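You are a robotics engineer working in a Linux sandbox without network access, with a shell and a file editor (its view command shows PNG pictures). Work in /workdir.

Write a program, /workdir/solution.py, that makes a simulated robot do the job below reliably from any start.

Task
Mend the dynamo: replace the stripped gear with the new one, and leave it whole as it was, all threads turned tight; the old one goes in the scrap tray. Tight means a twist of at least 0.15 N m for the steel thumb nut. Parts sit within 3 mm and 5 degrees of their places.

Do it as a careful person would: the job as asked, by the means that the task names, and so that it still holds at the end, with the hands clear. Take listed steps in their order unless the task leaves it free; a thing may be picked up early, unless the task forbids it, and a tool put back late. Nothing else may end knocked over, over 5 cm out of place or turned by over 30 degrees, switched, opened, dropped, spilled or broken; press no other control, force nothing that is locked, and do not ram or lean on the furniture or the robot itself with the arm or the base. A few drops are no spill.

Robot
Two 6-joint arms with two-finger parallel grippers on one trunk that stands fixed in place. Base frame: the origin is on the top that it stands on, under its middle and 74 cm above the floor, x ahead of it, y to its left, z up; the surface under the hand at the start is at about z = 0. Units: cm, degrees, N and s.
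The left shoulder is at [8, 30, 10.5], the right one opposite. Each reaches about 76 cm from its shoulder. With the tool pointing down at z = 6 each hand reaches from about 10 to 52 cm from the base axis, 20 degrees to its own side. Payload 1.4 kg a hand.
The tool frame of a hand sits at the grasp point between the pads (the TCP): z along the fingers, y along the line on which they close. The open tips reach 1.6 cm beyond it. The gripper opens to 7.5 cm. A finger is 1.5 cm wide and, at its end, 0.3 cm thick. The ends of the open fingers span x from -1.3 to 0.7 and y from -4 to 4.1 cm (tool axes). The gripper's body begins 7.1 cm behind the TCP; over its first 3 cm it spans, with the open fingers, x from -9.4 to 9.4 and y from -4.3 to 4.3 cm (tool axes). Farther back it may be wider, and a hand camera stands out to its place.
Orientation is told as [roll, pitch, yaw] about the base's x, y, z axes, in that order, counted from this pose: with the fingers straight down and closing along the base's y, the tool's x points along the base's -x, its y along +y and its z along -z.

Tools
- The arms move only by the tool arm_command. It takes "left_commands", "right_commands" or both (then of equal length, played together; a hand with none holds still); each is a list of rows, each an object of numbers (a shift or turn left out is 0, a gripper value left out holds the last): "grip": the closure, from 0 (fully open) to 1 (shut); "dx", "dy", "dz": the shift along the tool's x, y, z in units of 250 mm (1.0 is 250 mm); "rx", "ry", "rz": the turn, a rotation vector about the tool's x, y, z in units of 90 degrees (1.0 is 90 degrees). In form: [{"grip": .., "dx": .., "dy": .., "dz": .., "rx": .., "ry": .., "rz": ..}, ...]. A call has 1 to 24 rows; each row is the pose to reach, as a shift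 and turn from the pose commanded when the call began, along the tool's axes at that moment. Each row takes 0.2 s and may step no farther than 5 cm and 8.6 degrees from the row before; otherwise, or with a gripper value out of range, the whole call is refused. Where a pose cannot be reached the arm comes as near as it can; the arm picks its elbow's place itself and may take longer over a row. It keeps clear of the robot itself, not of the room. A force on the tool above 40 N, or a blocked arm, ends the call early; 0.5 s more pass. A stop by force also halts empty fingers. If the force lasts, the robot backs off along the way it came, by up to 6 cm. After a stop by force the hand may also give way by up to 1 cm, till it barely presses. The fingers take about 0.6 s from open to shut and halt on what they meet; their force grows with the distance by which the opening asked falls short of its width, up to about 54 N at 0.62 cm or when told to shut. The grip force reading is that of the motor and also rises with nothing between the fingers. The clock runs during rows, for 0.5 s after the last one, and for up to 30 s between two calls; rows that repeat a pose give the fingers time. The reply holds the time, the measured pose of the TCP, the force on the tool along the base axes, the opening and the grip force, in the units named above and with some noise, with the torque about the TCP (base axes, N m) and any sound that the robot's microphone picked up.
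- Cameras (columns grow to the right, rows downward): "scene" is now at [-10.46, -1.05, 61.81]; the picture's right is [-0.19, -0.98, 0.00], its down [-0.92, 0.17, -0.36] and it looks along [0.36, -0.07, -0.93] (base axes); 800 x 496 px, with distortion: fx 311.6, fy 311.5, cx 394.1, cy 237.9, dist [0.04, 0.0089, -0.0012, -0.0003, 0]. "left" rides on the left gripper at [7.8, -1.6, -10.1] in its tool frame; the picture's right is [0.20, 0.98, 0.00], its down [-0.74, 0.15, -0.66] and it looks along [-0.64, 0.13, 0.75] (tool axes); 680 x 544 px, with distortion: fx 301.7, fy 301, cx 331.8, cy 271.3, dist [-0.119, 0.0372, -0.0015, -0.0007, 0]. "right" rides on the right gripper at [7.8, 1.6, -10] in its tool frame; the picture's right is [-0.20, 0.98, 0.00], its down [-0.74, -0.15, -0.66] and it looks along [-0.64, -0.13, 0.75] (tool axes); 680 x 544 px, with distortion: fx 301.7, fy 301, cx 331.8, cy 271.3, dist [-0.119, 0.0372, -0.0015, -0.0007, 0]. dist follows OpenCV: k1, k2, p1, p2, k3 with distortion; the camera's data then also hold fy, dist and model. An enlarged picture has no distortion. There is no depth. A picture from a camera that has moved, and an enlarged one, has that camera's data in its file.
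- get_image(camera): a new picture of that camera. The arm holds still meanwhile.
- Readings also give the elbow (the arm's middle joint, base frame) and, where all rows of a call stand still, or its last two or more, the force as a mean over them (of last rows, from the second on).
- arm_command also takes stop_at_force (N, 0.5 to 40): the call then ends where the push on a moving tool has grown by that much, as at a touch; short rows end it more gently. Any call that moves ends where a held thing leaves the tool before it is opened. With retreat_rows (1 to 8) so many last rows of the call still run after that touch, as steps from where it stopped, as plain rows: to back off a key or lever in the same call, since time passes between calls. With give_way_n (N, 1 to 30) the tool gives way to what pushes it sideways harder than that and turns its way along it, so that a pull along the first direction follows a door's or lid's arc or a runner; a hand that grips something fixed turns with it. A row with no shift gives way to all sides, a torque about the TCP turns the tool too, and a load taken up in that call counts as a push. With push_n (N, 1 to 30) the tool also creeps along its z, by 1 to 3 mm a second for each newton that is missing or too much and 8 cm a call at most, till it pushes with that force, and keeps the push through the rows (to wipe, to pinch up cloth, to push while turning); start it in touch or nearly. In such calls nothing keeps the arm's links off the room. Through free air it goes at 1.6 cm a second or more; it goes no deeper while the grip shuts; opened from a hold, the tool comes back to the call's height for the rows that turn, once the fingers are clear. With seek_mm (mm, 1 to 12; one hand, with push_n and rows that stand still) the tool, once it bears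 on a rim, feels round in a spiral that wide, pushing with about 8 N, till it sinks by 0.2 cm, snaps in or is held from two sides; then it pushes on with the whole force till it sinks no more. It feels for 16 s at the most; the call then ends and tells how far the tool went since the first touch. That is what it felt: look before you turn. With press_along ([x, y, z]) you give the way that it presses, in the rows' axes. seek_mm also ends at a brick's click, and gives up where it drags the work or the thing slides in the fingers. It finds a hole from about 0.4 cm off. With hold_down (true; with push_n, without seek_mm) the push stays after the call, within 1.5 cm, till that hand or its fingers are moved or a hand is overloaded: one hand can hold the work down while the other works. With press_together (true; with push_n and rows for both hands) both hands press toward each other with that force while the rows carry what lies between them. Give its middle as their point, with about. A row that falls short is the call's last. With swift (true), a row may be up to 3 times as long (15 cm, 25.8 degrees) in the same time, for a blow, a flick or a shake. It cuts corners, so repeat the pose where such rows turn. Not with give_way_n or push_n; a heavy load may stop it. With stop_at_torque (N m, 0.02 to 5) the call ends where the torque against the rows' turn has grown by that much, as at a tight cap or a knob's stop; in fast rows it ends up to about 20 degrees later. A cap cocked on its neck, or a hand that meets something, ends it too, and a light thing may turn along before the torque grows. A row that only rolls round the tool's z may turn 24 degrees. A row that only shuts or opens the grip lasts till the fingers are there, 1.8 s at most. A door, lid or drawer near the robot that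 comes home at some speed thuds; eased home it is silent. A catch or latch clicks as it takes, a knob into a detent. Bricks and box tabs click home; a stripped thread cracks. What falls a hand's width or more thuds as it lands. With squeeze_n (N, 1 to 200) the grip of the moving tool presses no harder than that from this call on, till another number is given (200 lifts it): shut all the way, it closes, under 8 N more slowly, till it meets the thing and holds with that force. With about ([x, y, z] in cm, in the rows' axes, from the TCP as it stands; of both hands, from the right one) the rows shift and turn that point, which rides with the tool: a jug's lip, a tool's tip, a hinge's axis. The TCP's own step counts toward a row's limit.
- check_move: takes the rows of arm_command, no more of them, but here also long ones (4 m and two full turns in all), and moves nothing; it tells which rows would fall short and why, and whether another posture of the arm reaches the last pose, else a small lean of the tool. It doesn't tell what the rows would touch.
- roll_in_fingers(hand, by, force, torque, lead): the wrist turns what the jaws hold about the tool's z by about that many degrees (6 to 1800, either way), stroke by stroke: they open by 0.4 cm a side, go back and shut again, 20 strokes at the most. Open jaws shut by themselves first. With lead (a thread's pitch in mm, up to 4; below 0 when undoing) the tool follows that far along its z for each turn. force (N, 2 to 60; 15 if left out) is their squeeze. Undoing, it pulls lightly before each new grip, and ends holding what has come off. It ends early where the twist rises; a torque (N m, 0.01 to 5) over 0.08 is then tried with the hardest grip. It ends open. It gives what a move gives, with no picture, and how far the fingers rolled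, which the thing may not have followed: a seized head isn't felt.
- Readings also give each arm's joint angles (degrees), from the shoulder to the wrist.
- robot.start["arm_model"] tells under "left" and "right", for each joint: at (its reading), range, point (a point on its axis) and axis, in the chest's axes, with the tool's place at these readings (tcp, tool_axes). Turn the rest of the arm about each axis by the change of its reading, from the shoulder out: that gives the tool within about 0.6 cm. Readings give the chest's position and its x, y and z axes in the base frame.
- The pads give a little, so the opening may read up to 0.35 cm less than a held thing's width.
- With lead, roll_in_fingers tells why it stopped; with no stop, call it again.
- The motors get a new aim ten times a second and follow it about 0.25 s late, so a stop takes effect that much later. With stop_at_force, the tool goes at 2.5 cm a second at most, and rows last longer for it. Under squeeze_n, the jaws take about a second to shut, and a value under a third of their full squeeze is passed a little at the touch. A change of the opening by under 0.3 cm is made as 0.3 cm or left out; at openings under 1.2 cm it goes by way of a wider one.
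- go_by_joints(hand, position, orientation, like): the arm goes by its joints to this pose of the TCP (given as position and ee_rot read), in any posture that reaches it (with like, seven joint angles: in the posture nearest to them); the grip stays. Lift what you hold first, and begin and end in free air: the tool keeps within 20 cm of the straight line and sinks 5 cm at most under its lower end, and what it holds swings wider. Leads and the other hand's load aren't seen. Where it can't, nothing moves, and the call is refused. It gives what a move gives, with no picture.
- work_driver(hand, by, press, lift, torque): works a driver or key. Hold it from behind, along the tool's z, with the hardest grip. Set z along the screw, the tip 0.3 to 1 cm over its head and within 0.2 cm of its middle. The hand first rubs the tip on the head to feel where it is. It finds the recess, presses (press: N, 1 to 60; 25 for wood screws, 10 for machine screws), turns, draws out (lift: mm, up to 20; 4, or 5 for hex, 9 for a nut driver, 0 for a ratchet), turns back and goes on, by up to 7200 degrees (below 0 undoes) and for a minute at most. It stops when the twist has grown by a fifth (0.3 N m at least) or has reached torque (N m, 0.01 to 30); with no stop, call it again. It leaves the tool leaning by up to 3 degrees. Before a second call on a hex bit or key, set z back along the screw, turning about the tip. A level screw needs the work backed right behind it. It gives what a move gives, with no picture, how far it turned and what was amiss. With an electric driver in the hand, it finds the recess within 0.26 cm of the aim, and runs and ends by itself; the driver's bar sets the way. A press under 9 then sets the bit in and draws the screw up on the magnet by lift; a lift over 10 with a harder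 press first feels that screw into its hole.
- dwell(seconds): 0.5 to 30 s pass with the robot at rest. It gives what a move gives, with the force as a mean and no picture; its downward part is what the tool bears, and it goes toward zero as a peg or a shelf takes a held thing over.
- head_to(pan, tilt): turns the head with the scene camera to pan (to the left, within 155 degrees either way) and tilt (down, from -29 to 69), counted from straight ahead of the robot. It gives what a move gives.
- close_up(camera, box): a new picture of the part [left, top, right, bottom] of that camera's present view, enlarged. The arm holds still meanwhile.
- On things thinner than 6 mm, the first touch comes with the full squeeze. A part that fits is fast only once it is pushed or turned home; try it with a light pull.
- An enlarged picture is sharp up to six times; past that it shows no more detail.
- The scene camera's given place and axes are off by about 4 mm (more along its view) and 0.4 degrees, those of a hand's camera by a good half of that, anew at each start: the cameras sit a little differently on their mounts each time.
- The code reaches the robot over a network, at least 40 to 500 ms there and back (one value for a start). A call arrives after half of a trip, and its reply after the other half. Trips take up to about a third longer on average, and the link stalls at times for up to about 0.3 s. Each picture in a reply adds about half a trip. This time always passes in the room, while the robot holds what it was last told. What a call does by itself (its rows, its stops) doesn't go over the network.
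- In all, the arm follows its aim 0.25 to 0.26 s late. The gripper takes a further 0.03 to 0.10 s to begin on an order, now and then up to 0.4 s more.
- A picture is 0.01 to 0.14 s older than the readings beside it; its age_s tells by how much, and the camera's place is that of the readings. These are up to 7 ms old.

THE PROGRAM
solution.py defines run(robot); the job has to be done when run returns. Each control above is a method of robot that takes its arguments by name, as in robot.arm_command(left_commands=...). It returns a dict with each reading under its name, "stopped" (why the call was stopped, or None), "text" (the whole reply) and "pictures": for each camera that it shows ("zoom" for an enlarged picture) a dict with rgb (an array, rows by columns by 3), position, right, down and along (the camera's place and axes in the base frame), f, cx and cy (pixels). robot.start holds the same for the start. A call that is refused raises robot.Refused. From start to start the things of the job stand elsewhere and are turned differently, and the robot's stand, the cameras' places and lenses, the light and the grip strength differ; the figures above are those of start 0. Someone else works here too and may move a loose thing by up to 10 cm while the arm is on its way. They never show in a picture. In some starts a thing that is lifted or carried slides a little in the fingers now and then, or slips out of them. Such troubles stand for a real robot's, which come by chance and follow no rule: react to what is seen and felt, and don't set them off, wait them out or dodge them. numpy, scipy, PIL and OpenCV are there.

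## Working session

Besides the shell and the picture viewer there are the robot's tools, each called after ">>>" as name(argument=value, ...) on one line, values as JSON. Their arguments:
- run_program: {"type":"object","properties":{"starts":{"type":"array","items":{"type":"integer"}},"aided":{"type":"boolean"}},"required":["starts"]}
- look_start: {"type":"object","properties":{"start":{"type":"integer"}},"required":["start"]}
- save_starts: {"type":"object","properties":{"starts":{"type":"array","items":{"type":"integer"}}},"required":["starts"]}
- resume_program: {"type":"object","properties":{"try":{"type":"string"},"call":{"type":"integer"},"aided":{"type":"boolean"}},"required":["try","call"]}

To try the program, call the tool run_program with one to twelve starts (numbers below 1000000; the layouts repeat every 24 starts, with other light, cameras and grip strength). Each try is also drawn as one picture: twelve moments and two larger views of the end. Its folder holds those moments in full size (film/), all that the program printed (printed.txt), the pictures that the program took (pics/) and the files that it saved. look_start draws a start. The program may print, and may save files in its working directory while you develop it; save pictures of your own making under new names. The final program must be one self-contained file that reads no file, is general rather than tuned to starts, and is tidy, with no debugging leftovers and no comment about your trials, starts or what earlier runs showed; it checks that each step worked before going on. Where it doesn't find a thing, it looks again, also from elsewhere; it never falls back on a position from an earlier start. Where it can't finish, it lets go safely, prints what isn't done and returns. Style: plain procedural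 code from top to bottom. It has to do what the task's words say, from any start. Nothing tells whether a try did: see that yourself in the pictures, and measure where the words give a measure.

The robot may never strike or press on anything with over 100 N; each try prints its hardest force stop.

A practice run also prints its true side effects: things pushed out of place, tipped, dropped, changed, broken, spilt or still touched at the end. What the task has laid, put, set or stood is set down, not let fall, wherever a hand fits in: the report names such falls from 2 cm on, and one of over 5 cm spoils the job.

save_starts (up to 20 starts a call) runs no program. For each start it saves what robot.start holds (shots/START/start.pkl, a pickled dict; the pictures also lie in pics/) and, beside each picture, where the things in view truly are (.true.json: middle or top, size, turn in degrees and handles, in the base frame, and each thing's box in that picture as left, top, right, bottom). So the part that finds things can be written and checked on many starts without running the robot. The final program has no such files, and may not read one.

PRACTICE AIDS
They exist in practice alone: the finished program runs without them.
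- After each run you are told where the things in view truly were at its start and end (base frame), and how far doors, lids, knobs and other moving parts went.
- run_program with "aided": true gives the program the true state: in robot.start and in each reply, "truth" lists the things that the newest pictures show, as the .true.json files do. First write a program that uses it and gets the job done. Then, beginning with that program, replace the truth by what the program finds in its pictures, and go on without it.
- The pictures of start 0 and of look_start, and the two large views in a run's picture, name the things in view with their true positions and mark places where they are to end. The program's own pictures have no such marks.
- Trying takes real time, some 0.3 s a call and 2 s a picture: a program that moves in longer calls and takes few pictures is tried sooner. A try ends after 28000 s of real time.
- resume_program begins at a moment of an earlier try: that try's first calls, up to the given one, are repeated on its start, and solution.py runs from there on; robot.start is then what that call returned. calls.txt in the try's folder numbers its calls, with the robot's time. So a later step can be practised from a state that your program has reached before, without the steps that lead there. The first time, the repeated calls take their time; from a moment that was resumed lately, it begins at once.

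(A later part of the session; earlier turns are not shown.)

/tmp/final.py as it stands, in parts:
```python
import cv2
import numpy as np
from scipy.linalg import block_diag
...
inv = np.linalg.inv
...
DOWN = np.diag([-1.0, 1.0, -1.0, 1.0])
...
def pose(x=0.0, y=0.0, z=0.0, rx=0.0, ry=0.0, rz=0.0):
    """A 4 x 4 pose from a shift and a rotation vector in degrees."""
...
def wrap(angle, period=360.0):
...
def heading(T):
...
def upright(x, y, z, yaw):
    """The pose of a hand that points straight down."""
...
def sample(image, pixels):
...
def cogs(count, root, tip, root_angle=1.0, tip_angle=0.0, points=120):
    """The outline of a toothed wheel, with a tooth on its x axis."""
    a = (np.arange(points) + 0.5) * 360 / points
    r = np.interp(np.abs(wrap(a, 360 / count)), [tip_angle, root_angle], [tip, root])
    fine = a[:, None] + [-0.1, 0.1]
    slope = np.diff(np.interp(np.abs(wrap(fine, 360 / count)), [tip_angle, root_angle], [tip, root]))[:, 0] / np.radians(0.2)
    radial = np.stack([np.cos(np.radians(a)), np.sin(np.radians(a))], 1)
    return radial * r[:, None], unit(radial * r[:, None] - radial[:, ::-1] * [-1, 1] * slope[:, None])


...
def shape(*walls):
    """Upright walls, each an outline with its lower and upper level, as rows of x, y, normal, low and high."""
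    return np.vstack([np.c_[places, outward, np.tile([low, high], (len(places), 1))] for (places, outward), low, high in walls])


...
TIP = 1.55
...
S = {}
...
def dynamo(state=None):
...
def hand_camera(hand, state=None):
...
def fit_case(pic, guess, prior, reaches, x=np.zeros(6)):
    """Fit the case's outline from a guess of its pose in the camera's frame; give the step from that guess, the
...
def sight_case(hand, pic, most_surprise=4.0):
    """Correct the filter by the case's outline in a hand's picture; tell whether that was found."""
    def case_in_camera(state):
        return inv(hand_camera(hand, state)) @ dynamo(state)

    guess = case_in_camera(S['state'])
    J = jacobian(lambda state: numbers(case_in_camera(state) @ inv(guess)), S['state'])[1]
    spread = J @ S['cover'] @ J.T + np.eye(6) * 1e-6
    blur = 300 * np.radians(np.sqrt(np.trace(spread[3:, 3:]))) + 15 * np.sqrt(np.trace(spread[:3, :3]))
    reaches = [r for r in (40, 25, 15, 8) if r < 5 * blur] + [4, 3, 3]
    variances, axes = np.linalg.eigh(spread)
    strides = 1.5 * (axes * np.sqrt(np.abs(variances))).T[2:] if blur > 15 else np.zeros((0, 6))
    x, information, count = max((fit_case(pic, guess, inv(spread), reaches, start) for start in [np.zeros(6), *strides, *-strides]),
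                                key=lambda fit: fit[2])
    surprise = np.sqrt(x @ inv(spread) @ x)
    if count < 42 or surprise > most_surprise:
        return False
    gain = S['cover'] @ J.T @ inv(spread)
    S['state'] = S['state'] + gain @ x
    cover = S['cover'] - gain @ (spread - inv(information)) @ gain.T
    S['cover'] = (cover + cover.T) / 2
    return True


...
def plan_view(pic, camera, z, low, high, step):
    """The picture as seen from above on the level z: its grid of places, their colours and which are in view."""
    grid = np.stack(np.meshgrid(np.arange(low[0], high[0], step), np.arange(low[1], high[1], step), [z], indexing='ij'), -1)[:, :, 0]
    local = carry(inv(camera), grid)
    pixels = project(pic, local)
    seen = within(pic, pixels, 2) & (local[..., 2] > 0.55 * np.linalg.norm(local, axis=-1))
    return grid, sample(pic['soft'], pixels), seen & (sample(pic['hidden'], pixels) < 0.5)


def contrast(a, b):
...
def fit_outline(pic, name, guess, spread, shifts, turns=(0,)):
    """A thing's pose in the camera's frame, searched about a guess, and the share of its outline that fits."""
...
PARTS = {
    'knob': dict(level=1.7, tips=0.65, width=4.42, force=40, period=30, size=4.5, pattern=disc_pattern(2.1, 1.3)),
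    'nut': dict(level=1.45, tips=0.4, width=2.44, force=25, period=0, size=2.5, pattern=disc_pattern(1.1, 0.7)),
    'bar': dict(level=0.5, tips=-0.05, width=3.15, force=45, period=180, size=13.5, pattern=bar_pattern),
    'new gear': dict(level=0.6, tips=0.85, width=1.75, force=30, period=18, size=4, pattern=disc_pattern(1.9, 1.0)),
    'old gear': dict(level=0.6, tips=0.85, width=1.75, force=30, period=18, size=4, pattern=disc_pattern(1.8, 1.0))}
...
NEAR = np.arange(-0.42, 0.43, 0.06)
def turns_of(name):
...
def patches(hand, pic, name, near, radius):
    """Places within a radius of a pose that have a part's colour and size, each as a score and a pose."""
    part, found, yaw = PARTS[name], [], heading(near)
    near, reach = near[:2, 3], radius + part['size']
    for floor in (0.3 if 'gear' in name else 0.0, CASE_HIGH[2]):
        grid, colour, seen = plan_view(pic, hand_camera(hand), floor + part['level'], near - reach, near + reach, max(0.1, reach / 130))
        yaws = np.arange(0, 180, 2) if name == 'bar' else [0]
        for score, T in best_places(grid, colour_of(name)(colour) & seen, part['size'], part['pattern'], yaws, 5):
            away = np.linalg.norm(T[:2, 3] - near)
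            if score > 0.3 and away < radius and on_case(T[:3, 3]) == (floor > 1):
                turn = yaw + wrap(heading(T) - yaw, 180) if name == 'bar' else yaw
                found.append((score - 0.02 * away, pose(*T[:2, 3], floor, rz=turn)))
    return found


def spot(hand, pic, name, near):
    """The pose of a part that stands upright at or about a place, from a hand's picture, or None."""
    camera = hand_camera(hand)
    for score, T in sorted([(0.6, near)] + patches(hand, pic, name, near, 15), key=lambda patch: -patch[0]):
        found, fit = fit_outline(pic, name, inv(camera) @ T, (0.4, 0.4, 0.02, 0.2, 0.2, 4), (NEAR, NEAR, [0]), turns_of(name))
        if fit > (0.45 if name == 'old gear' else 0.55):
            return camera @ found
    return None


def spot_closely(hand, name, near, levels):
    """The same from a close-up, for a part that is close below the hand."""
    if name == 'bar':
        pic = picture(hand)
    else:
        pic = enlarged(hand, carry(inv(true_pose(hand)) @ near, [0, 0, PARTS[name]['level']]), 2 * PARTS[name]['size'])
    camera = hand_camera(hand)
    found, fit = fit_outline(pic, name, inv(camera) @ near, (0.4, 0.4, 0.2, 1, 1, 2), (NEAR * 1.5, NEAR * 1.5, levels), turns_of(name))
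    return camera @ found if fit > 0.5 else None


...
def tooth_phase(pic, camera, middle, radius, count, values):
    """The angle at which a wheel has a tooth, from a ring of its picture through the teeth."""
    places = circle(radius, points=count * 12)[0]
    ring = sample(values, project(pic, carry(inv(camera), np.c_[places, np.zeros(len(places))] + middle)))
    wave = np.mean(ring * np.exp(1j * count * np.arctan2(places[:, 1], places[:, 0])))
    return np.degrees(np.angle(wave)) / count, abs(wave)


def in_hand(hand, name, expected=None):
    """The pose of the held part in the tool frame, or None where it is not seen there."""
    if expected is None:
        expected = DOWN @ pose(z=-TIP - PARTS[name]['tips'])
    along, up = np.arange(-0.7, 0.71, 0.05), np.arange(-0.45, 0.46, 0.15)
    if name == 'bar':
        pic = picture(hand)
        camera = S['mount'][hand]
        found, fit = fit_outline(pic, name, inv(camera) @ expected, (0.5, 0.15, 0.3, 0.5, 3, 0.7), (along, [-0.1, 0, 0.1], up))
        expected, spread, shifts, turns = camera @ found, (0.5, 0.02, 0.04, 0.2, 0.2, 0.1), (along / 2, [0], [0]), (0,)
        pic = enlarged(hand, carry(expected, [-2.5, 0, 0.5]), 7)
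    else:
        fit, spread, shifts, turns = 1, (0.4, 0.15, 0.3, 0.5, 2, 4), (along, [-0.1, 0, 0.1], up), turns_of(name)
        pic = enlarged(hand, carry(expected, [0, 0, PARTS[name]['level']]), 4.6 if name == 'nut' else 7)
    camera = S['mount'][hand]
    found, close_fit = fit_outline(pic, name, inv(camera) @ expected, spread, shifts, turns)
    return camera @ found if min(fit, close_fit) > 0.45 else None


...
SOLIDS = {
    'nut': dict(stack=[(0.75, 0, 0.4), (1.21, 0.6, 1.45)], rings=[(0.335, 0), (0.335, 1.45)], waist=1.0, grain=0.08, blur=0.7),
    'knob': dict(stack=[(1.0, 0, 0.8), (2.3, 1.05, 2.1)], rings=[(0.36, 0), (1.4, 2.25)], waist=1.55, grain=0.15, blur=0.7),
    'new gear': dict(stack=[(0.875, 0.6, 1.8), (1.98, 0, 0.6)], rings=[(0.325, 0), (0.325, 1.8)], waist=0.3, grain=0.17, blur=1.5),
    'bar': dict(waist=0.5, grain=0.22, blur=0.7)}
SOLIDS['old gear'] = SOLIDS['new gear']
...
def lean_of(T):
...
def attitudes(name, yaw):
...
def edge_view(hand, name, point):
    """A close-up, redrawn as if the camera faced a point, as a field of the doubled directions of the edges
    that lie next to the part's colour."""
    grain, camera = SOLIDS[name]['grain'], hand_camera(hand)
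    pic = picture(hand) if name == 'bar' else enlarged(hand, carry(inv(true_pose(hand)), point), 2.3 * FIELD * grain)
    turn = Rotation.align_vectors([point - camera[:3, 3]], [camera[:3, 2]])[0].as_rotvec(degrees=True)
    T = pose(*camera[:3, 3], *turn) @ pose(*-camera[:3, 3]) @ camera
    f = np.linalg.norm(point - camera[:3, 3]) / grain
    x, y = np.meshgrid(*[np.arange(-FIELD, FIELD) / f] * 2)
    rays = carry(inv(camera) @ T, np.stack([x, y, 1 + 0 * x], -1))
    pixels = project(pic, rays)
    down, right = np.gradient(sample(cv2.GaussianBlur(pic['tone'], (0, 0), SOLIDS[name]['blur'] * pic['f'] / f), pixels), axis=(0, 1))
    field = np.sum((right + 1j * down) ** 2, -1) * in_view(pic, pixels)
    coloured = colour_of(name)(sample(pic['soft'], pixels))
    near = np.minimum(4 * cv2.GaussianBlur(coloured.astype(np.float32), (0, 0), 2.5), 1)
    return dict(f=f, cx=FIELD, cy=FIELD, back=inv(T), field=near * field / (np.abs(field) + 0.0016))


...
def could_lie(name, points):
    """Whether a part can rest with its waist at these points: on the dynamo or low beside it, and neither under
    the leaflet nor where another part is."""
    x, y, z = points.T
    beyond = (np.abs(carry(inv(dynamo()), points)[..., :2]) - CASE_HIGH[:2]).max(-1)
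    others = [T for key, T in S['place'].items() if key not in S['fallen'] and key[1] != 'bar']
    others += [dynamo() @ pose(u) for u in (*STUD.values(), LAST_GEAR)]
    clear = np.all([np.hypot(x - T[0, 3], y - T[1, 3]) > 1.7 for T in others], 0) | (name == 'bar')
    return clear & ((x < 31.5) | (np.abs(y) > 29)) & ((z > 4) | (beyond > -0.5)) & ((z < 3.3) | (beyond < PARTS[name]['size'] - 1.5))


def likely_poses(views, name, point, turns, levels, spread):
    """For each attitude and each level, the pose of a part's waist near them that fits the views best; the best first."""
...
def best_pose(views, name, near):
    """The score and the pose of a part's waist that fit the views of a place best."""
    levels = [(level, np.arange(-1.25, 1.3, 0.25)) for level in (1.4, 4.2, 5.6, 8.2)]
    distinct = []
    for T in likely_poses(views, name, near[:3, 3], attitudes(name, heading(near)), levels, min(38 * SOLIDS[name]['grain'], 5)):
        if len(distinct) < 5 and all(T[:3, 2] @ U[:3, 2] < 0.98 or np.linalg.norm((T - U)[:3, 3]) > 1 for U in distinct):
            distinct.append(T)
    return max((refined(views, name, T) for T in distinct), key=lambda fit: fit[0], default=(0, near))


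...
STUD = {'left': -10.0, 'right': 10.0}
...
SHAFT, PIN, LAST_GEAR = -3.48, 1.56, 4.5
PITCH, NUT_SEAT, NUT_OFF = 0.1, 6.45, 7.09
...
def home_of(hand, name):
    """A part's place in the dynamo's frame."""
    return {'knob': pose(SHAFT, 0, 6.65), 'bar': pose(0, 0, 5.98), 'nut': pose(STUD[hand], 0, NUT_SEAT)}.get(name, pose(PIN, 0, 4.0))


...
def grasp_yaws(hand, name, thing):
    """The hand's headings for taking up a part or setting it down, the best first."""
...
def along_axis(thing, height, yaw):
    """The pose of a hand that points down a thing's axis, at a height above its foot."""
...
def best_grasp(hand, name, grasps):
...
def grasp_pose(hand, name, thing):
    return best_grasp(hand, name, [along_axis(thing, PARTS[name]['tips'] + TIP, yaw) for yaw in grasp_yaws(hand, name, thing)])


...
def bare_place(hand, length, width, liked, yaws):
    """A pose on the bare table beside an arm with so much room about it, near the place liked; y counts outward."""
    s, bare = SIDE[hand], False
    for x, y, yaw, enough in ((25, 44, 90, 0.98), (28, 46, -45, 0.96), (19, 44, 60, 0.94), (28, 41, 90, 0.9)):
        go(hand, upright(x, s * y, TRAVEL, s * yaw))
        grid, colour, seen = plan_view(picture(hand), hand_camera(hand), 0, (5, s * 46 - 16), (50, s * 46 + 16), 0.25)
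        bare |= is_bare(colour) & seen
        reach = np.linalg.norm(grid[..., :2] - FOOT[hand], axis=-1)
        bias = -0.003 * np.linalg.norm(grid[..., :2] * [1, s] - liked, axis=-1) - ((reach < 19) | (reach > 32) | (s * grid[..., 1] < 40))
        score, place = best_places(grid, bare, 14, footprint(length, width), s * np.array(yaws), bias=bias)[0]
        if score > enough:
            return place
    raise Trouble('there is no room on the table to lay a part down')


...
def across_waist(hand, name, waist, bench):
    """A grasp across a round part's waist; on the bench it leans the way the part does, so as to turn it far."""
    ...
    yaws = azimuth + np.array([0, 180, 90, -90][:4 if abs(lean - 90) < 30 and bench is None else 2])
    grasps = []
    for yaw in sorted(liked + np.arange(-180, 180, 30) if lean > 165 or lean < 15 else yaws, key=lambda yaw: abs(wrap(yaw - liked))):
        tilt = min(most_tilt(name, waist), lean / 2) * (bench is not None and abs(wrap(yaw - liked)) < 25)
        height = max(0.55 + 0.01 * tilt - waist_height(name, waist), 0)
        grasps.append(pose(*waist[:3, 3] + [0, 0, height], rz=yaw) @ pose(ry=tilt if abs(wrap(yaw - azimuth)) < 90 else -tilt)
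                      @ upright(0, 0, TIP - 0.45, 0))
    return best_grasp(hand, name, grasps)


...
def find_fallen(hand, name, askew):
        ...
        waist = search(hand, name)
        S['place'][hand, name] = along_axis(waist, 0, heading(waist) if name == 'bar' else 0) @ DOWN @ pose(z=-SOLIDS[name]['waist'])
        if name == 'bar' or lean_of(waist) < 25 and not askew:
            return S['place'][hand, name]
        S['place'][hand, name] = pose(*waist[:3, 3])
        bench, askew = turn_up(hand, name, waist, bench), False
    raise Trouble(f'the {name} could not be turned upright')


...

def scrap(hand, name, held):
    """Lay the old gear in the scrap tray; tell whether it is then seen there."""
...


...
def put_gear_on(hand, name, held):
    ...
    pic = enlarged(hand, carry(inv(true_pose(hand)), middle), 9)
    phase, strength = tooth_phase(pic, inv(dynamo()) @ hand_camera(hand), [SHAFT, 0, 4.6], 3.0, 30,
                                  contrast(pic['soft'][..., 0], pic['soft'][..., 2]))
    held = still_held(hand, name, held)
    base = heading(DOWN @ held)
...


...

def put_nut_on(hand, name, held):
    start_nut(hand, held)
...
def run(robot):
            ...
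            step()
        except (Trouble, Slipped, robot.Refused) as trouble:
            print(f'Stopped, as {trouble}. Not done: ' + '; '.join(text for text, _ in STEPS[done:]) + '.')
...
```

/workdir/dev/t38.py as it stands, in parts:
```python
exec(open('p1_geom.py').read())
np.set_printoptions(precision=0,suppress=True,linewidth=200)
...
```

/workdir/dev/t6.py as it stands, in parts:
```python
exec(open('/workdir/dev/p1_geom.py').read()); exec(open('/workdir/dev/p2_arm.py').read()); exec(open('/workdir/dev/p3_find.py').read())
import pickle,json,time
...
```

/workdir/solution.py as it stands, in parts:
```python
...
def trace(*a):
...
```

```bash
cd /workdir/dev; python3 - <<'EOF'
def sub(path, old, new):
    s=open(path).read(); assert s.count(old)==1, (path, old, s.count(old)); open(path,'w').write(s.replace(old,new))
sub('p1_geom.py','import cv2\n','''"""Mend the dynamo: take off the knob, the thumb nuts and the cover bar, lay the stripped gear in the scrap tray,
fit the new gear and put everything back. Lengths are in cm and angles in degrees; poses are 4 x 4 matrices."""

import cv2
''')
sub('p1_geom.py','''    r = np.interp(np.abs(wrap(a, 360 / count)), [tip_angle, root_angle], [tip, root])
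    fine = a[:, None] + [-0.1, 0.1]
    slope = np.diff(np.interp(np.abs(wrap(fine, 360 / count)), [tip_angle, root_angle], [tip, root]))[:, 0] / np.radians(0.2)
''','''    before, r, after = np.interp(np.abs(wrap(a + [[-0.1], [0], [0.1]], 360 / count)), [tip_angle, root_angle], [tip, root])
    slope = (after - before) / np.radians(0.2)
''')
sub('p1_geom.py','''    return np.vstack([np.c_[places, outward, np.tile([low, high], (len(places), 1))] for (places, outward), low, high in walls])''',
'''    return np.vstack([np.c_[places, outward, np.tile(levels, (len(places), 1))] for (places, outward), *levels in walls])''')
sub('p2_arm.py','''    x, information, count = max((fit_case(pic, guess, inv(spread), reaches, start) for start in [np.zeros(6), *strides, *-strides]),
                                key=lambda fit: fit[2])
''','''    fits = [fit_case(pic, guess, inv(spread), reaches, first) for first in [np.zeros(6), *strides, *-strides]]
    x, information, count = max(fits, key=lambda fit: fit[2])
''')
sub('p3_find.py','''    grid = np.stack(np.meshgrid(np.arange(low[0], high[0], step), np.arange(low[1], high[1], step), [z], indexing='ij'), -1)[:, :, 0]
''','''    x, y = np.meshgrid(np.arange(low[0], high[0], step), np.arange(low[1], high[1], step), indexing='ij')
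    grid = np.stack([x, y, np.full_like(x, z)], -1)
''')
sub('p3_find.py','''        grid, colour, seen = plan_view(pic, hand_camera(hand), floor + part['level'], near - reach, near + reach, max(0.1, reach / 130))
''','''        grid, colour, seen = plan_view(pic, hand_camera(hand), floor + part['level'], near - reach, near + reach,
                                       max(0.1, reach / 130))
''')
sub('p3_find.py','''    for score, T in sorted([(0.6, near)] + patches(hand, pic, name, near, 15), key=lambda patch: -patch[0]):
        found, fit = fit_outline(pic, name, inv(camera) @ T, (0.4, 0.4, 0.02, 0.2, 0.2, 4), (NEAR, NEAR, [0]), turns_of(name))
        trace('spot', name, round(score, 2), round(fit, 2),''','''    for _, T in sorted([(0.6, near)] + patches(hand, pic, name, near, 15), key=lambda patch: -patch[0]):
        found, fit = fit_outline(pic, name, inv(camera) @ T, (0.4, 0.4, 0.02, 0.2, 0.2, 4), (NEAR, NEAR, [0]),
                                 turns_of(name))
        trace('spot', name, round(_, 2), round(fit, 2),''')
sub('p3_find.py','''(NEAR * 1.5, NEAR * 1.5, levels), turns_of(name))''','''(NEAR * 1.5, NEAR * 1.5, levels),
                             turns_of(name))''')
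sub('p3_find.py','''(0.5, 0.15, 0.3, 0.5, 3, 0.7), (along, [-0.1, 0, 0.1], up))''','''(0.5, 0.15, 0.3, 0.5, 3, 0.7),
                                 (along, [-0.1, 0, 0.1], up))''')
sub('p3_find.py','''    return np.degrees(np.angle(wave)) / count, abs(wave)''','''    return np.degrees(np.angle(wave)) / count''')
sub('p5_job.py','''    phase, strength = tooth_phase(pic, inv(dynamo()) @ hand_camera(hand), [SHAFT, 0, 4.6], 3.0, 30,
                                  contrast(pic['soft'][..., 0], pic['soft'][..., 2]))
    trace('phase', round(phase, 1), round(strength, 3))''','''    phase = tooth_phase(pic, inv(dynamo()) @ hand_camera(hand), [SHAFT, 0, 4.6], 3.0, 30,
                        contrast(pic['soft'][..., 0], pic['soft'][..., 2]))
    trace('phase', round(phase, 1))''')
sub('p3_more.py','''(0.335, 1.45)], waist=1.0,''','''(0.335, 1.45)],
                waist=1.0,''')
sub('p3_more.py','''(1.4, 2.25)], waist=1.55,''','''(1.4, 2.25)],
                 waist=1.55,''')
sub('p3_more.py','''(0.325, 1.8)], waist=0.3,''','''(0.325, 1.8)],
                     waist=0.3,''')
sub('p3_more.py','''    down, right = np.gradient(sample(cv2.GaussianBlur(pic['tone'], (0, 0), SOLIDS[name]['blur'] * pic['f'] / f), pixels), axis=(0, 1))
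''','''    tone = cv2.GaussianBlur(pic['tone'], (0, 0), SOLIDS[name]['blur'] * pic['f'] / f)
    down, right = np.gradient(sample(tone, pixels), axis=(0, 1))
''')
sub('p3_more.py','''    return clear & ((x < 31.5) | (np.abs(y) > 29)) & ((z > 4) | (beyond > -0.5)) & ((z < 3.3) | (beyond < PARTS[name]['size'] - 1.5))
''','''    borne = ((z > 4) | (beyond > -0.5)) & ((z < 3.3) | (beyond < PARTS[name]['size'] - 1.5))
    return clear & borne & ((x < 31.5) | (np.abs(y) > 29))
''')
sub('p3_more.py','''    distinct = []
    for T in likely_poses(views, name, near[:3, 3], attitudes(name, heading(near)), levels, min(38 * SOLIDS[name]['grain'], 5)):
''','''    distinct, spread = [], min(38 * SOLIDS[name]['grain'], 5)
    for T in likely_poses(views, name, near[:3, 3], attitudes(name, heading(near)), levels, spread):
''')
sub('p4_handle.py','''    return {'knob': pose(SHAFT, 0, 6.65), 'bar': pose(0, 0, 5.98), 'nut': pose(STUD[hand], 0, NUT_SEAT)}.get(name, pose(PIN, 0, 4.0))
''','''    u, level = {'knob': (SHAFT, 6.65), 'bar': (0, 5.98), 'nut': (STUD[hand], NUT_SEAT)}.get(name, (PIN, 4.0))
    return pose(u, 0, level)
''')
sub('p4_handle.py','''    return best_grasp(hand, name, [along_axis(thing, PARTS[name]['tips'] + TIP, yaw) for yaw in grasp_yaws(hand, name, thing)])
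''','''    height = PARTS[name]['tips'] + TIP
    return best_grasp(hand, name, [along_axis(thing, height, yaw) for yaw in grasp_yaws(hand, name, thing)])
''')
sub('p4_handle.py','''        bias = -0.003 * np.linalg.norm(grid[..., :2] * [1, s] - liked, axis=-1) - ((reach < 19) | (reach > 32) | (s * grid[..., 1] < 40))
''','''        barred = (reach < 19) | (reach > 32) | (s * grid[..., 1] < 40)
        bias = -0.003 * np.linalg.norm(grid[..., :2] * [1, s] - liked, axis=-1) - barred
''')
sub('p4_handle.py','''    grasps = []
    for yaw in sorted(liked + np.arange(-180, 180, 30) if lean > 165 or lean < 15 else yaws, key=lambda yaw: abs(wrap(yaw - liked))):
''','''    if lean > 165 or lean < 15:
        yaws = liked + np.arange(-180, 180, 30)
    grasps = []
    for yaw in sorted(yaws, key=lambda yaw: abs(wrap(yaw - liked))):
''')
sub('p4_handle.py','''        grasps.append(pose(*waist[:3, 3] + [0, 0, height], rz=yaw) @ pose(ry=tilt if abs(wrap(yaw - azimuth)) < 90 else -tilt)
                      @ upright(0, 0, TIP - 0.45, 0))
''','''        tilt *= 1 if abs(wrap(yaw - azimuth)) < 90 else -1
        grasps.append(pose(*waist[:3, 3] + [0, 0, height], rz=yaw) @ pose(ry=tilt) @ upright(0, 0, TIP - 0.45, 0))
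''')
sub('p4_handle.py','''        S['place'][hand, name] = along_axis(waist, 0, heading(waist) if name == 'bar' else 0) @ DOWN @ pose(z=-SOLIDS[name]['waist'])
        if name == 'bar' or lean_of(waist) < 25 and not askew:
            return S['place'][hand, name]
''','''        if name == 'bar' or lean_of(waist) < 25 and not askew:
            middle = along_axis(waist, 0, heading(waist) if name == 'bar' else 0) @ DOWN
            S['place'][hand, name] = middle @ pose(z=-SOLIDS[name]['waist'])
            return S['place'][hand, name]
''')
sub('p5_job.py','def scrap(hand, name, held):','def scrap(hand, name, _):')
sub('p5_job.py','def put_nut_on(hand, name, held):','def put_nut_on(hand, _, held):')
sub('p5_job.py','except (Trouble, Slipped, robot.Refused) as trouble:','except Exception as trouble:')
EOF
python3 final.py; python3 - <<'EOF'
import numpy as np
A={};exec(open('/workdir/solution.py').read(),A)
B={};exec(''.join(open('/workdir/dev/old/v035/'+f).read() for f in ('p1_geom.py','p2_arm.py','p3_find.py')),B)
print([np.abs(A['OUTLINES'][k]-B['OUTLINES'][k]).max() for k in A['OUTLINES']])
EOF
./mk.sh full.py
```

```text
unused top ['run']
1771 lines; longest 124 ; over 130: []
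[np.float64(0.0), np.float64(0.0), np.float64(0.0), np.float64(0.0), np.float64(0.0)]
```

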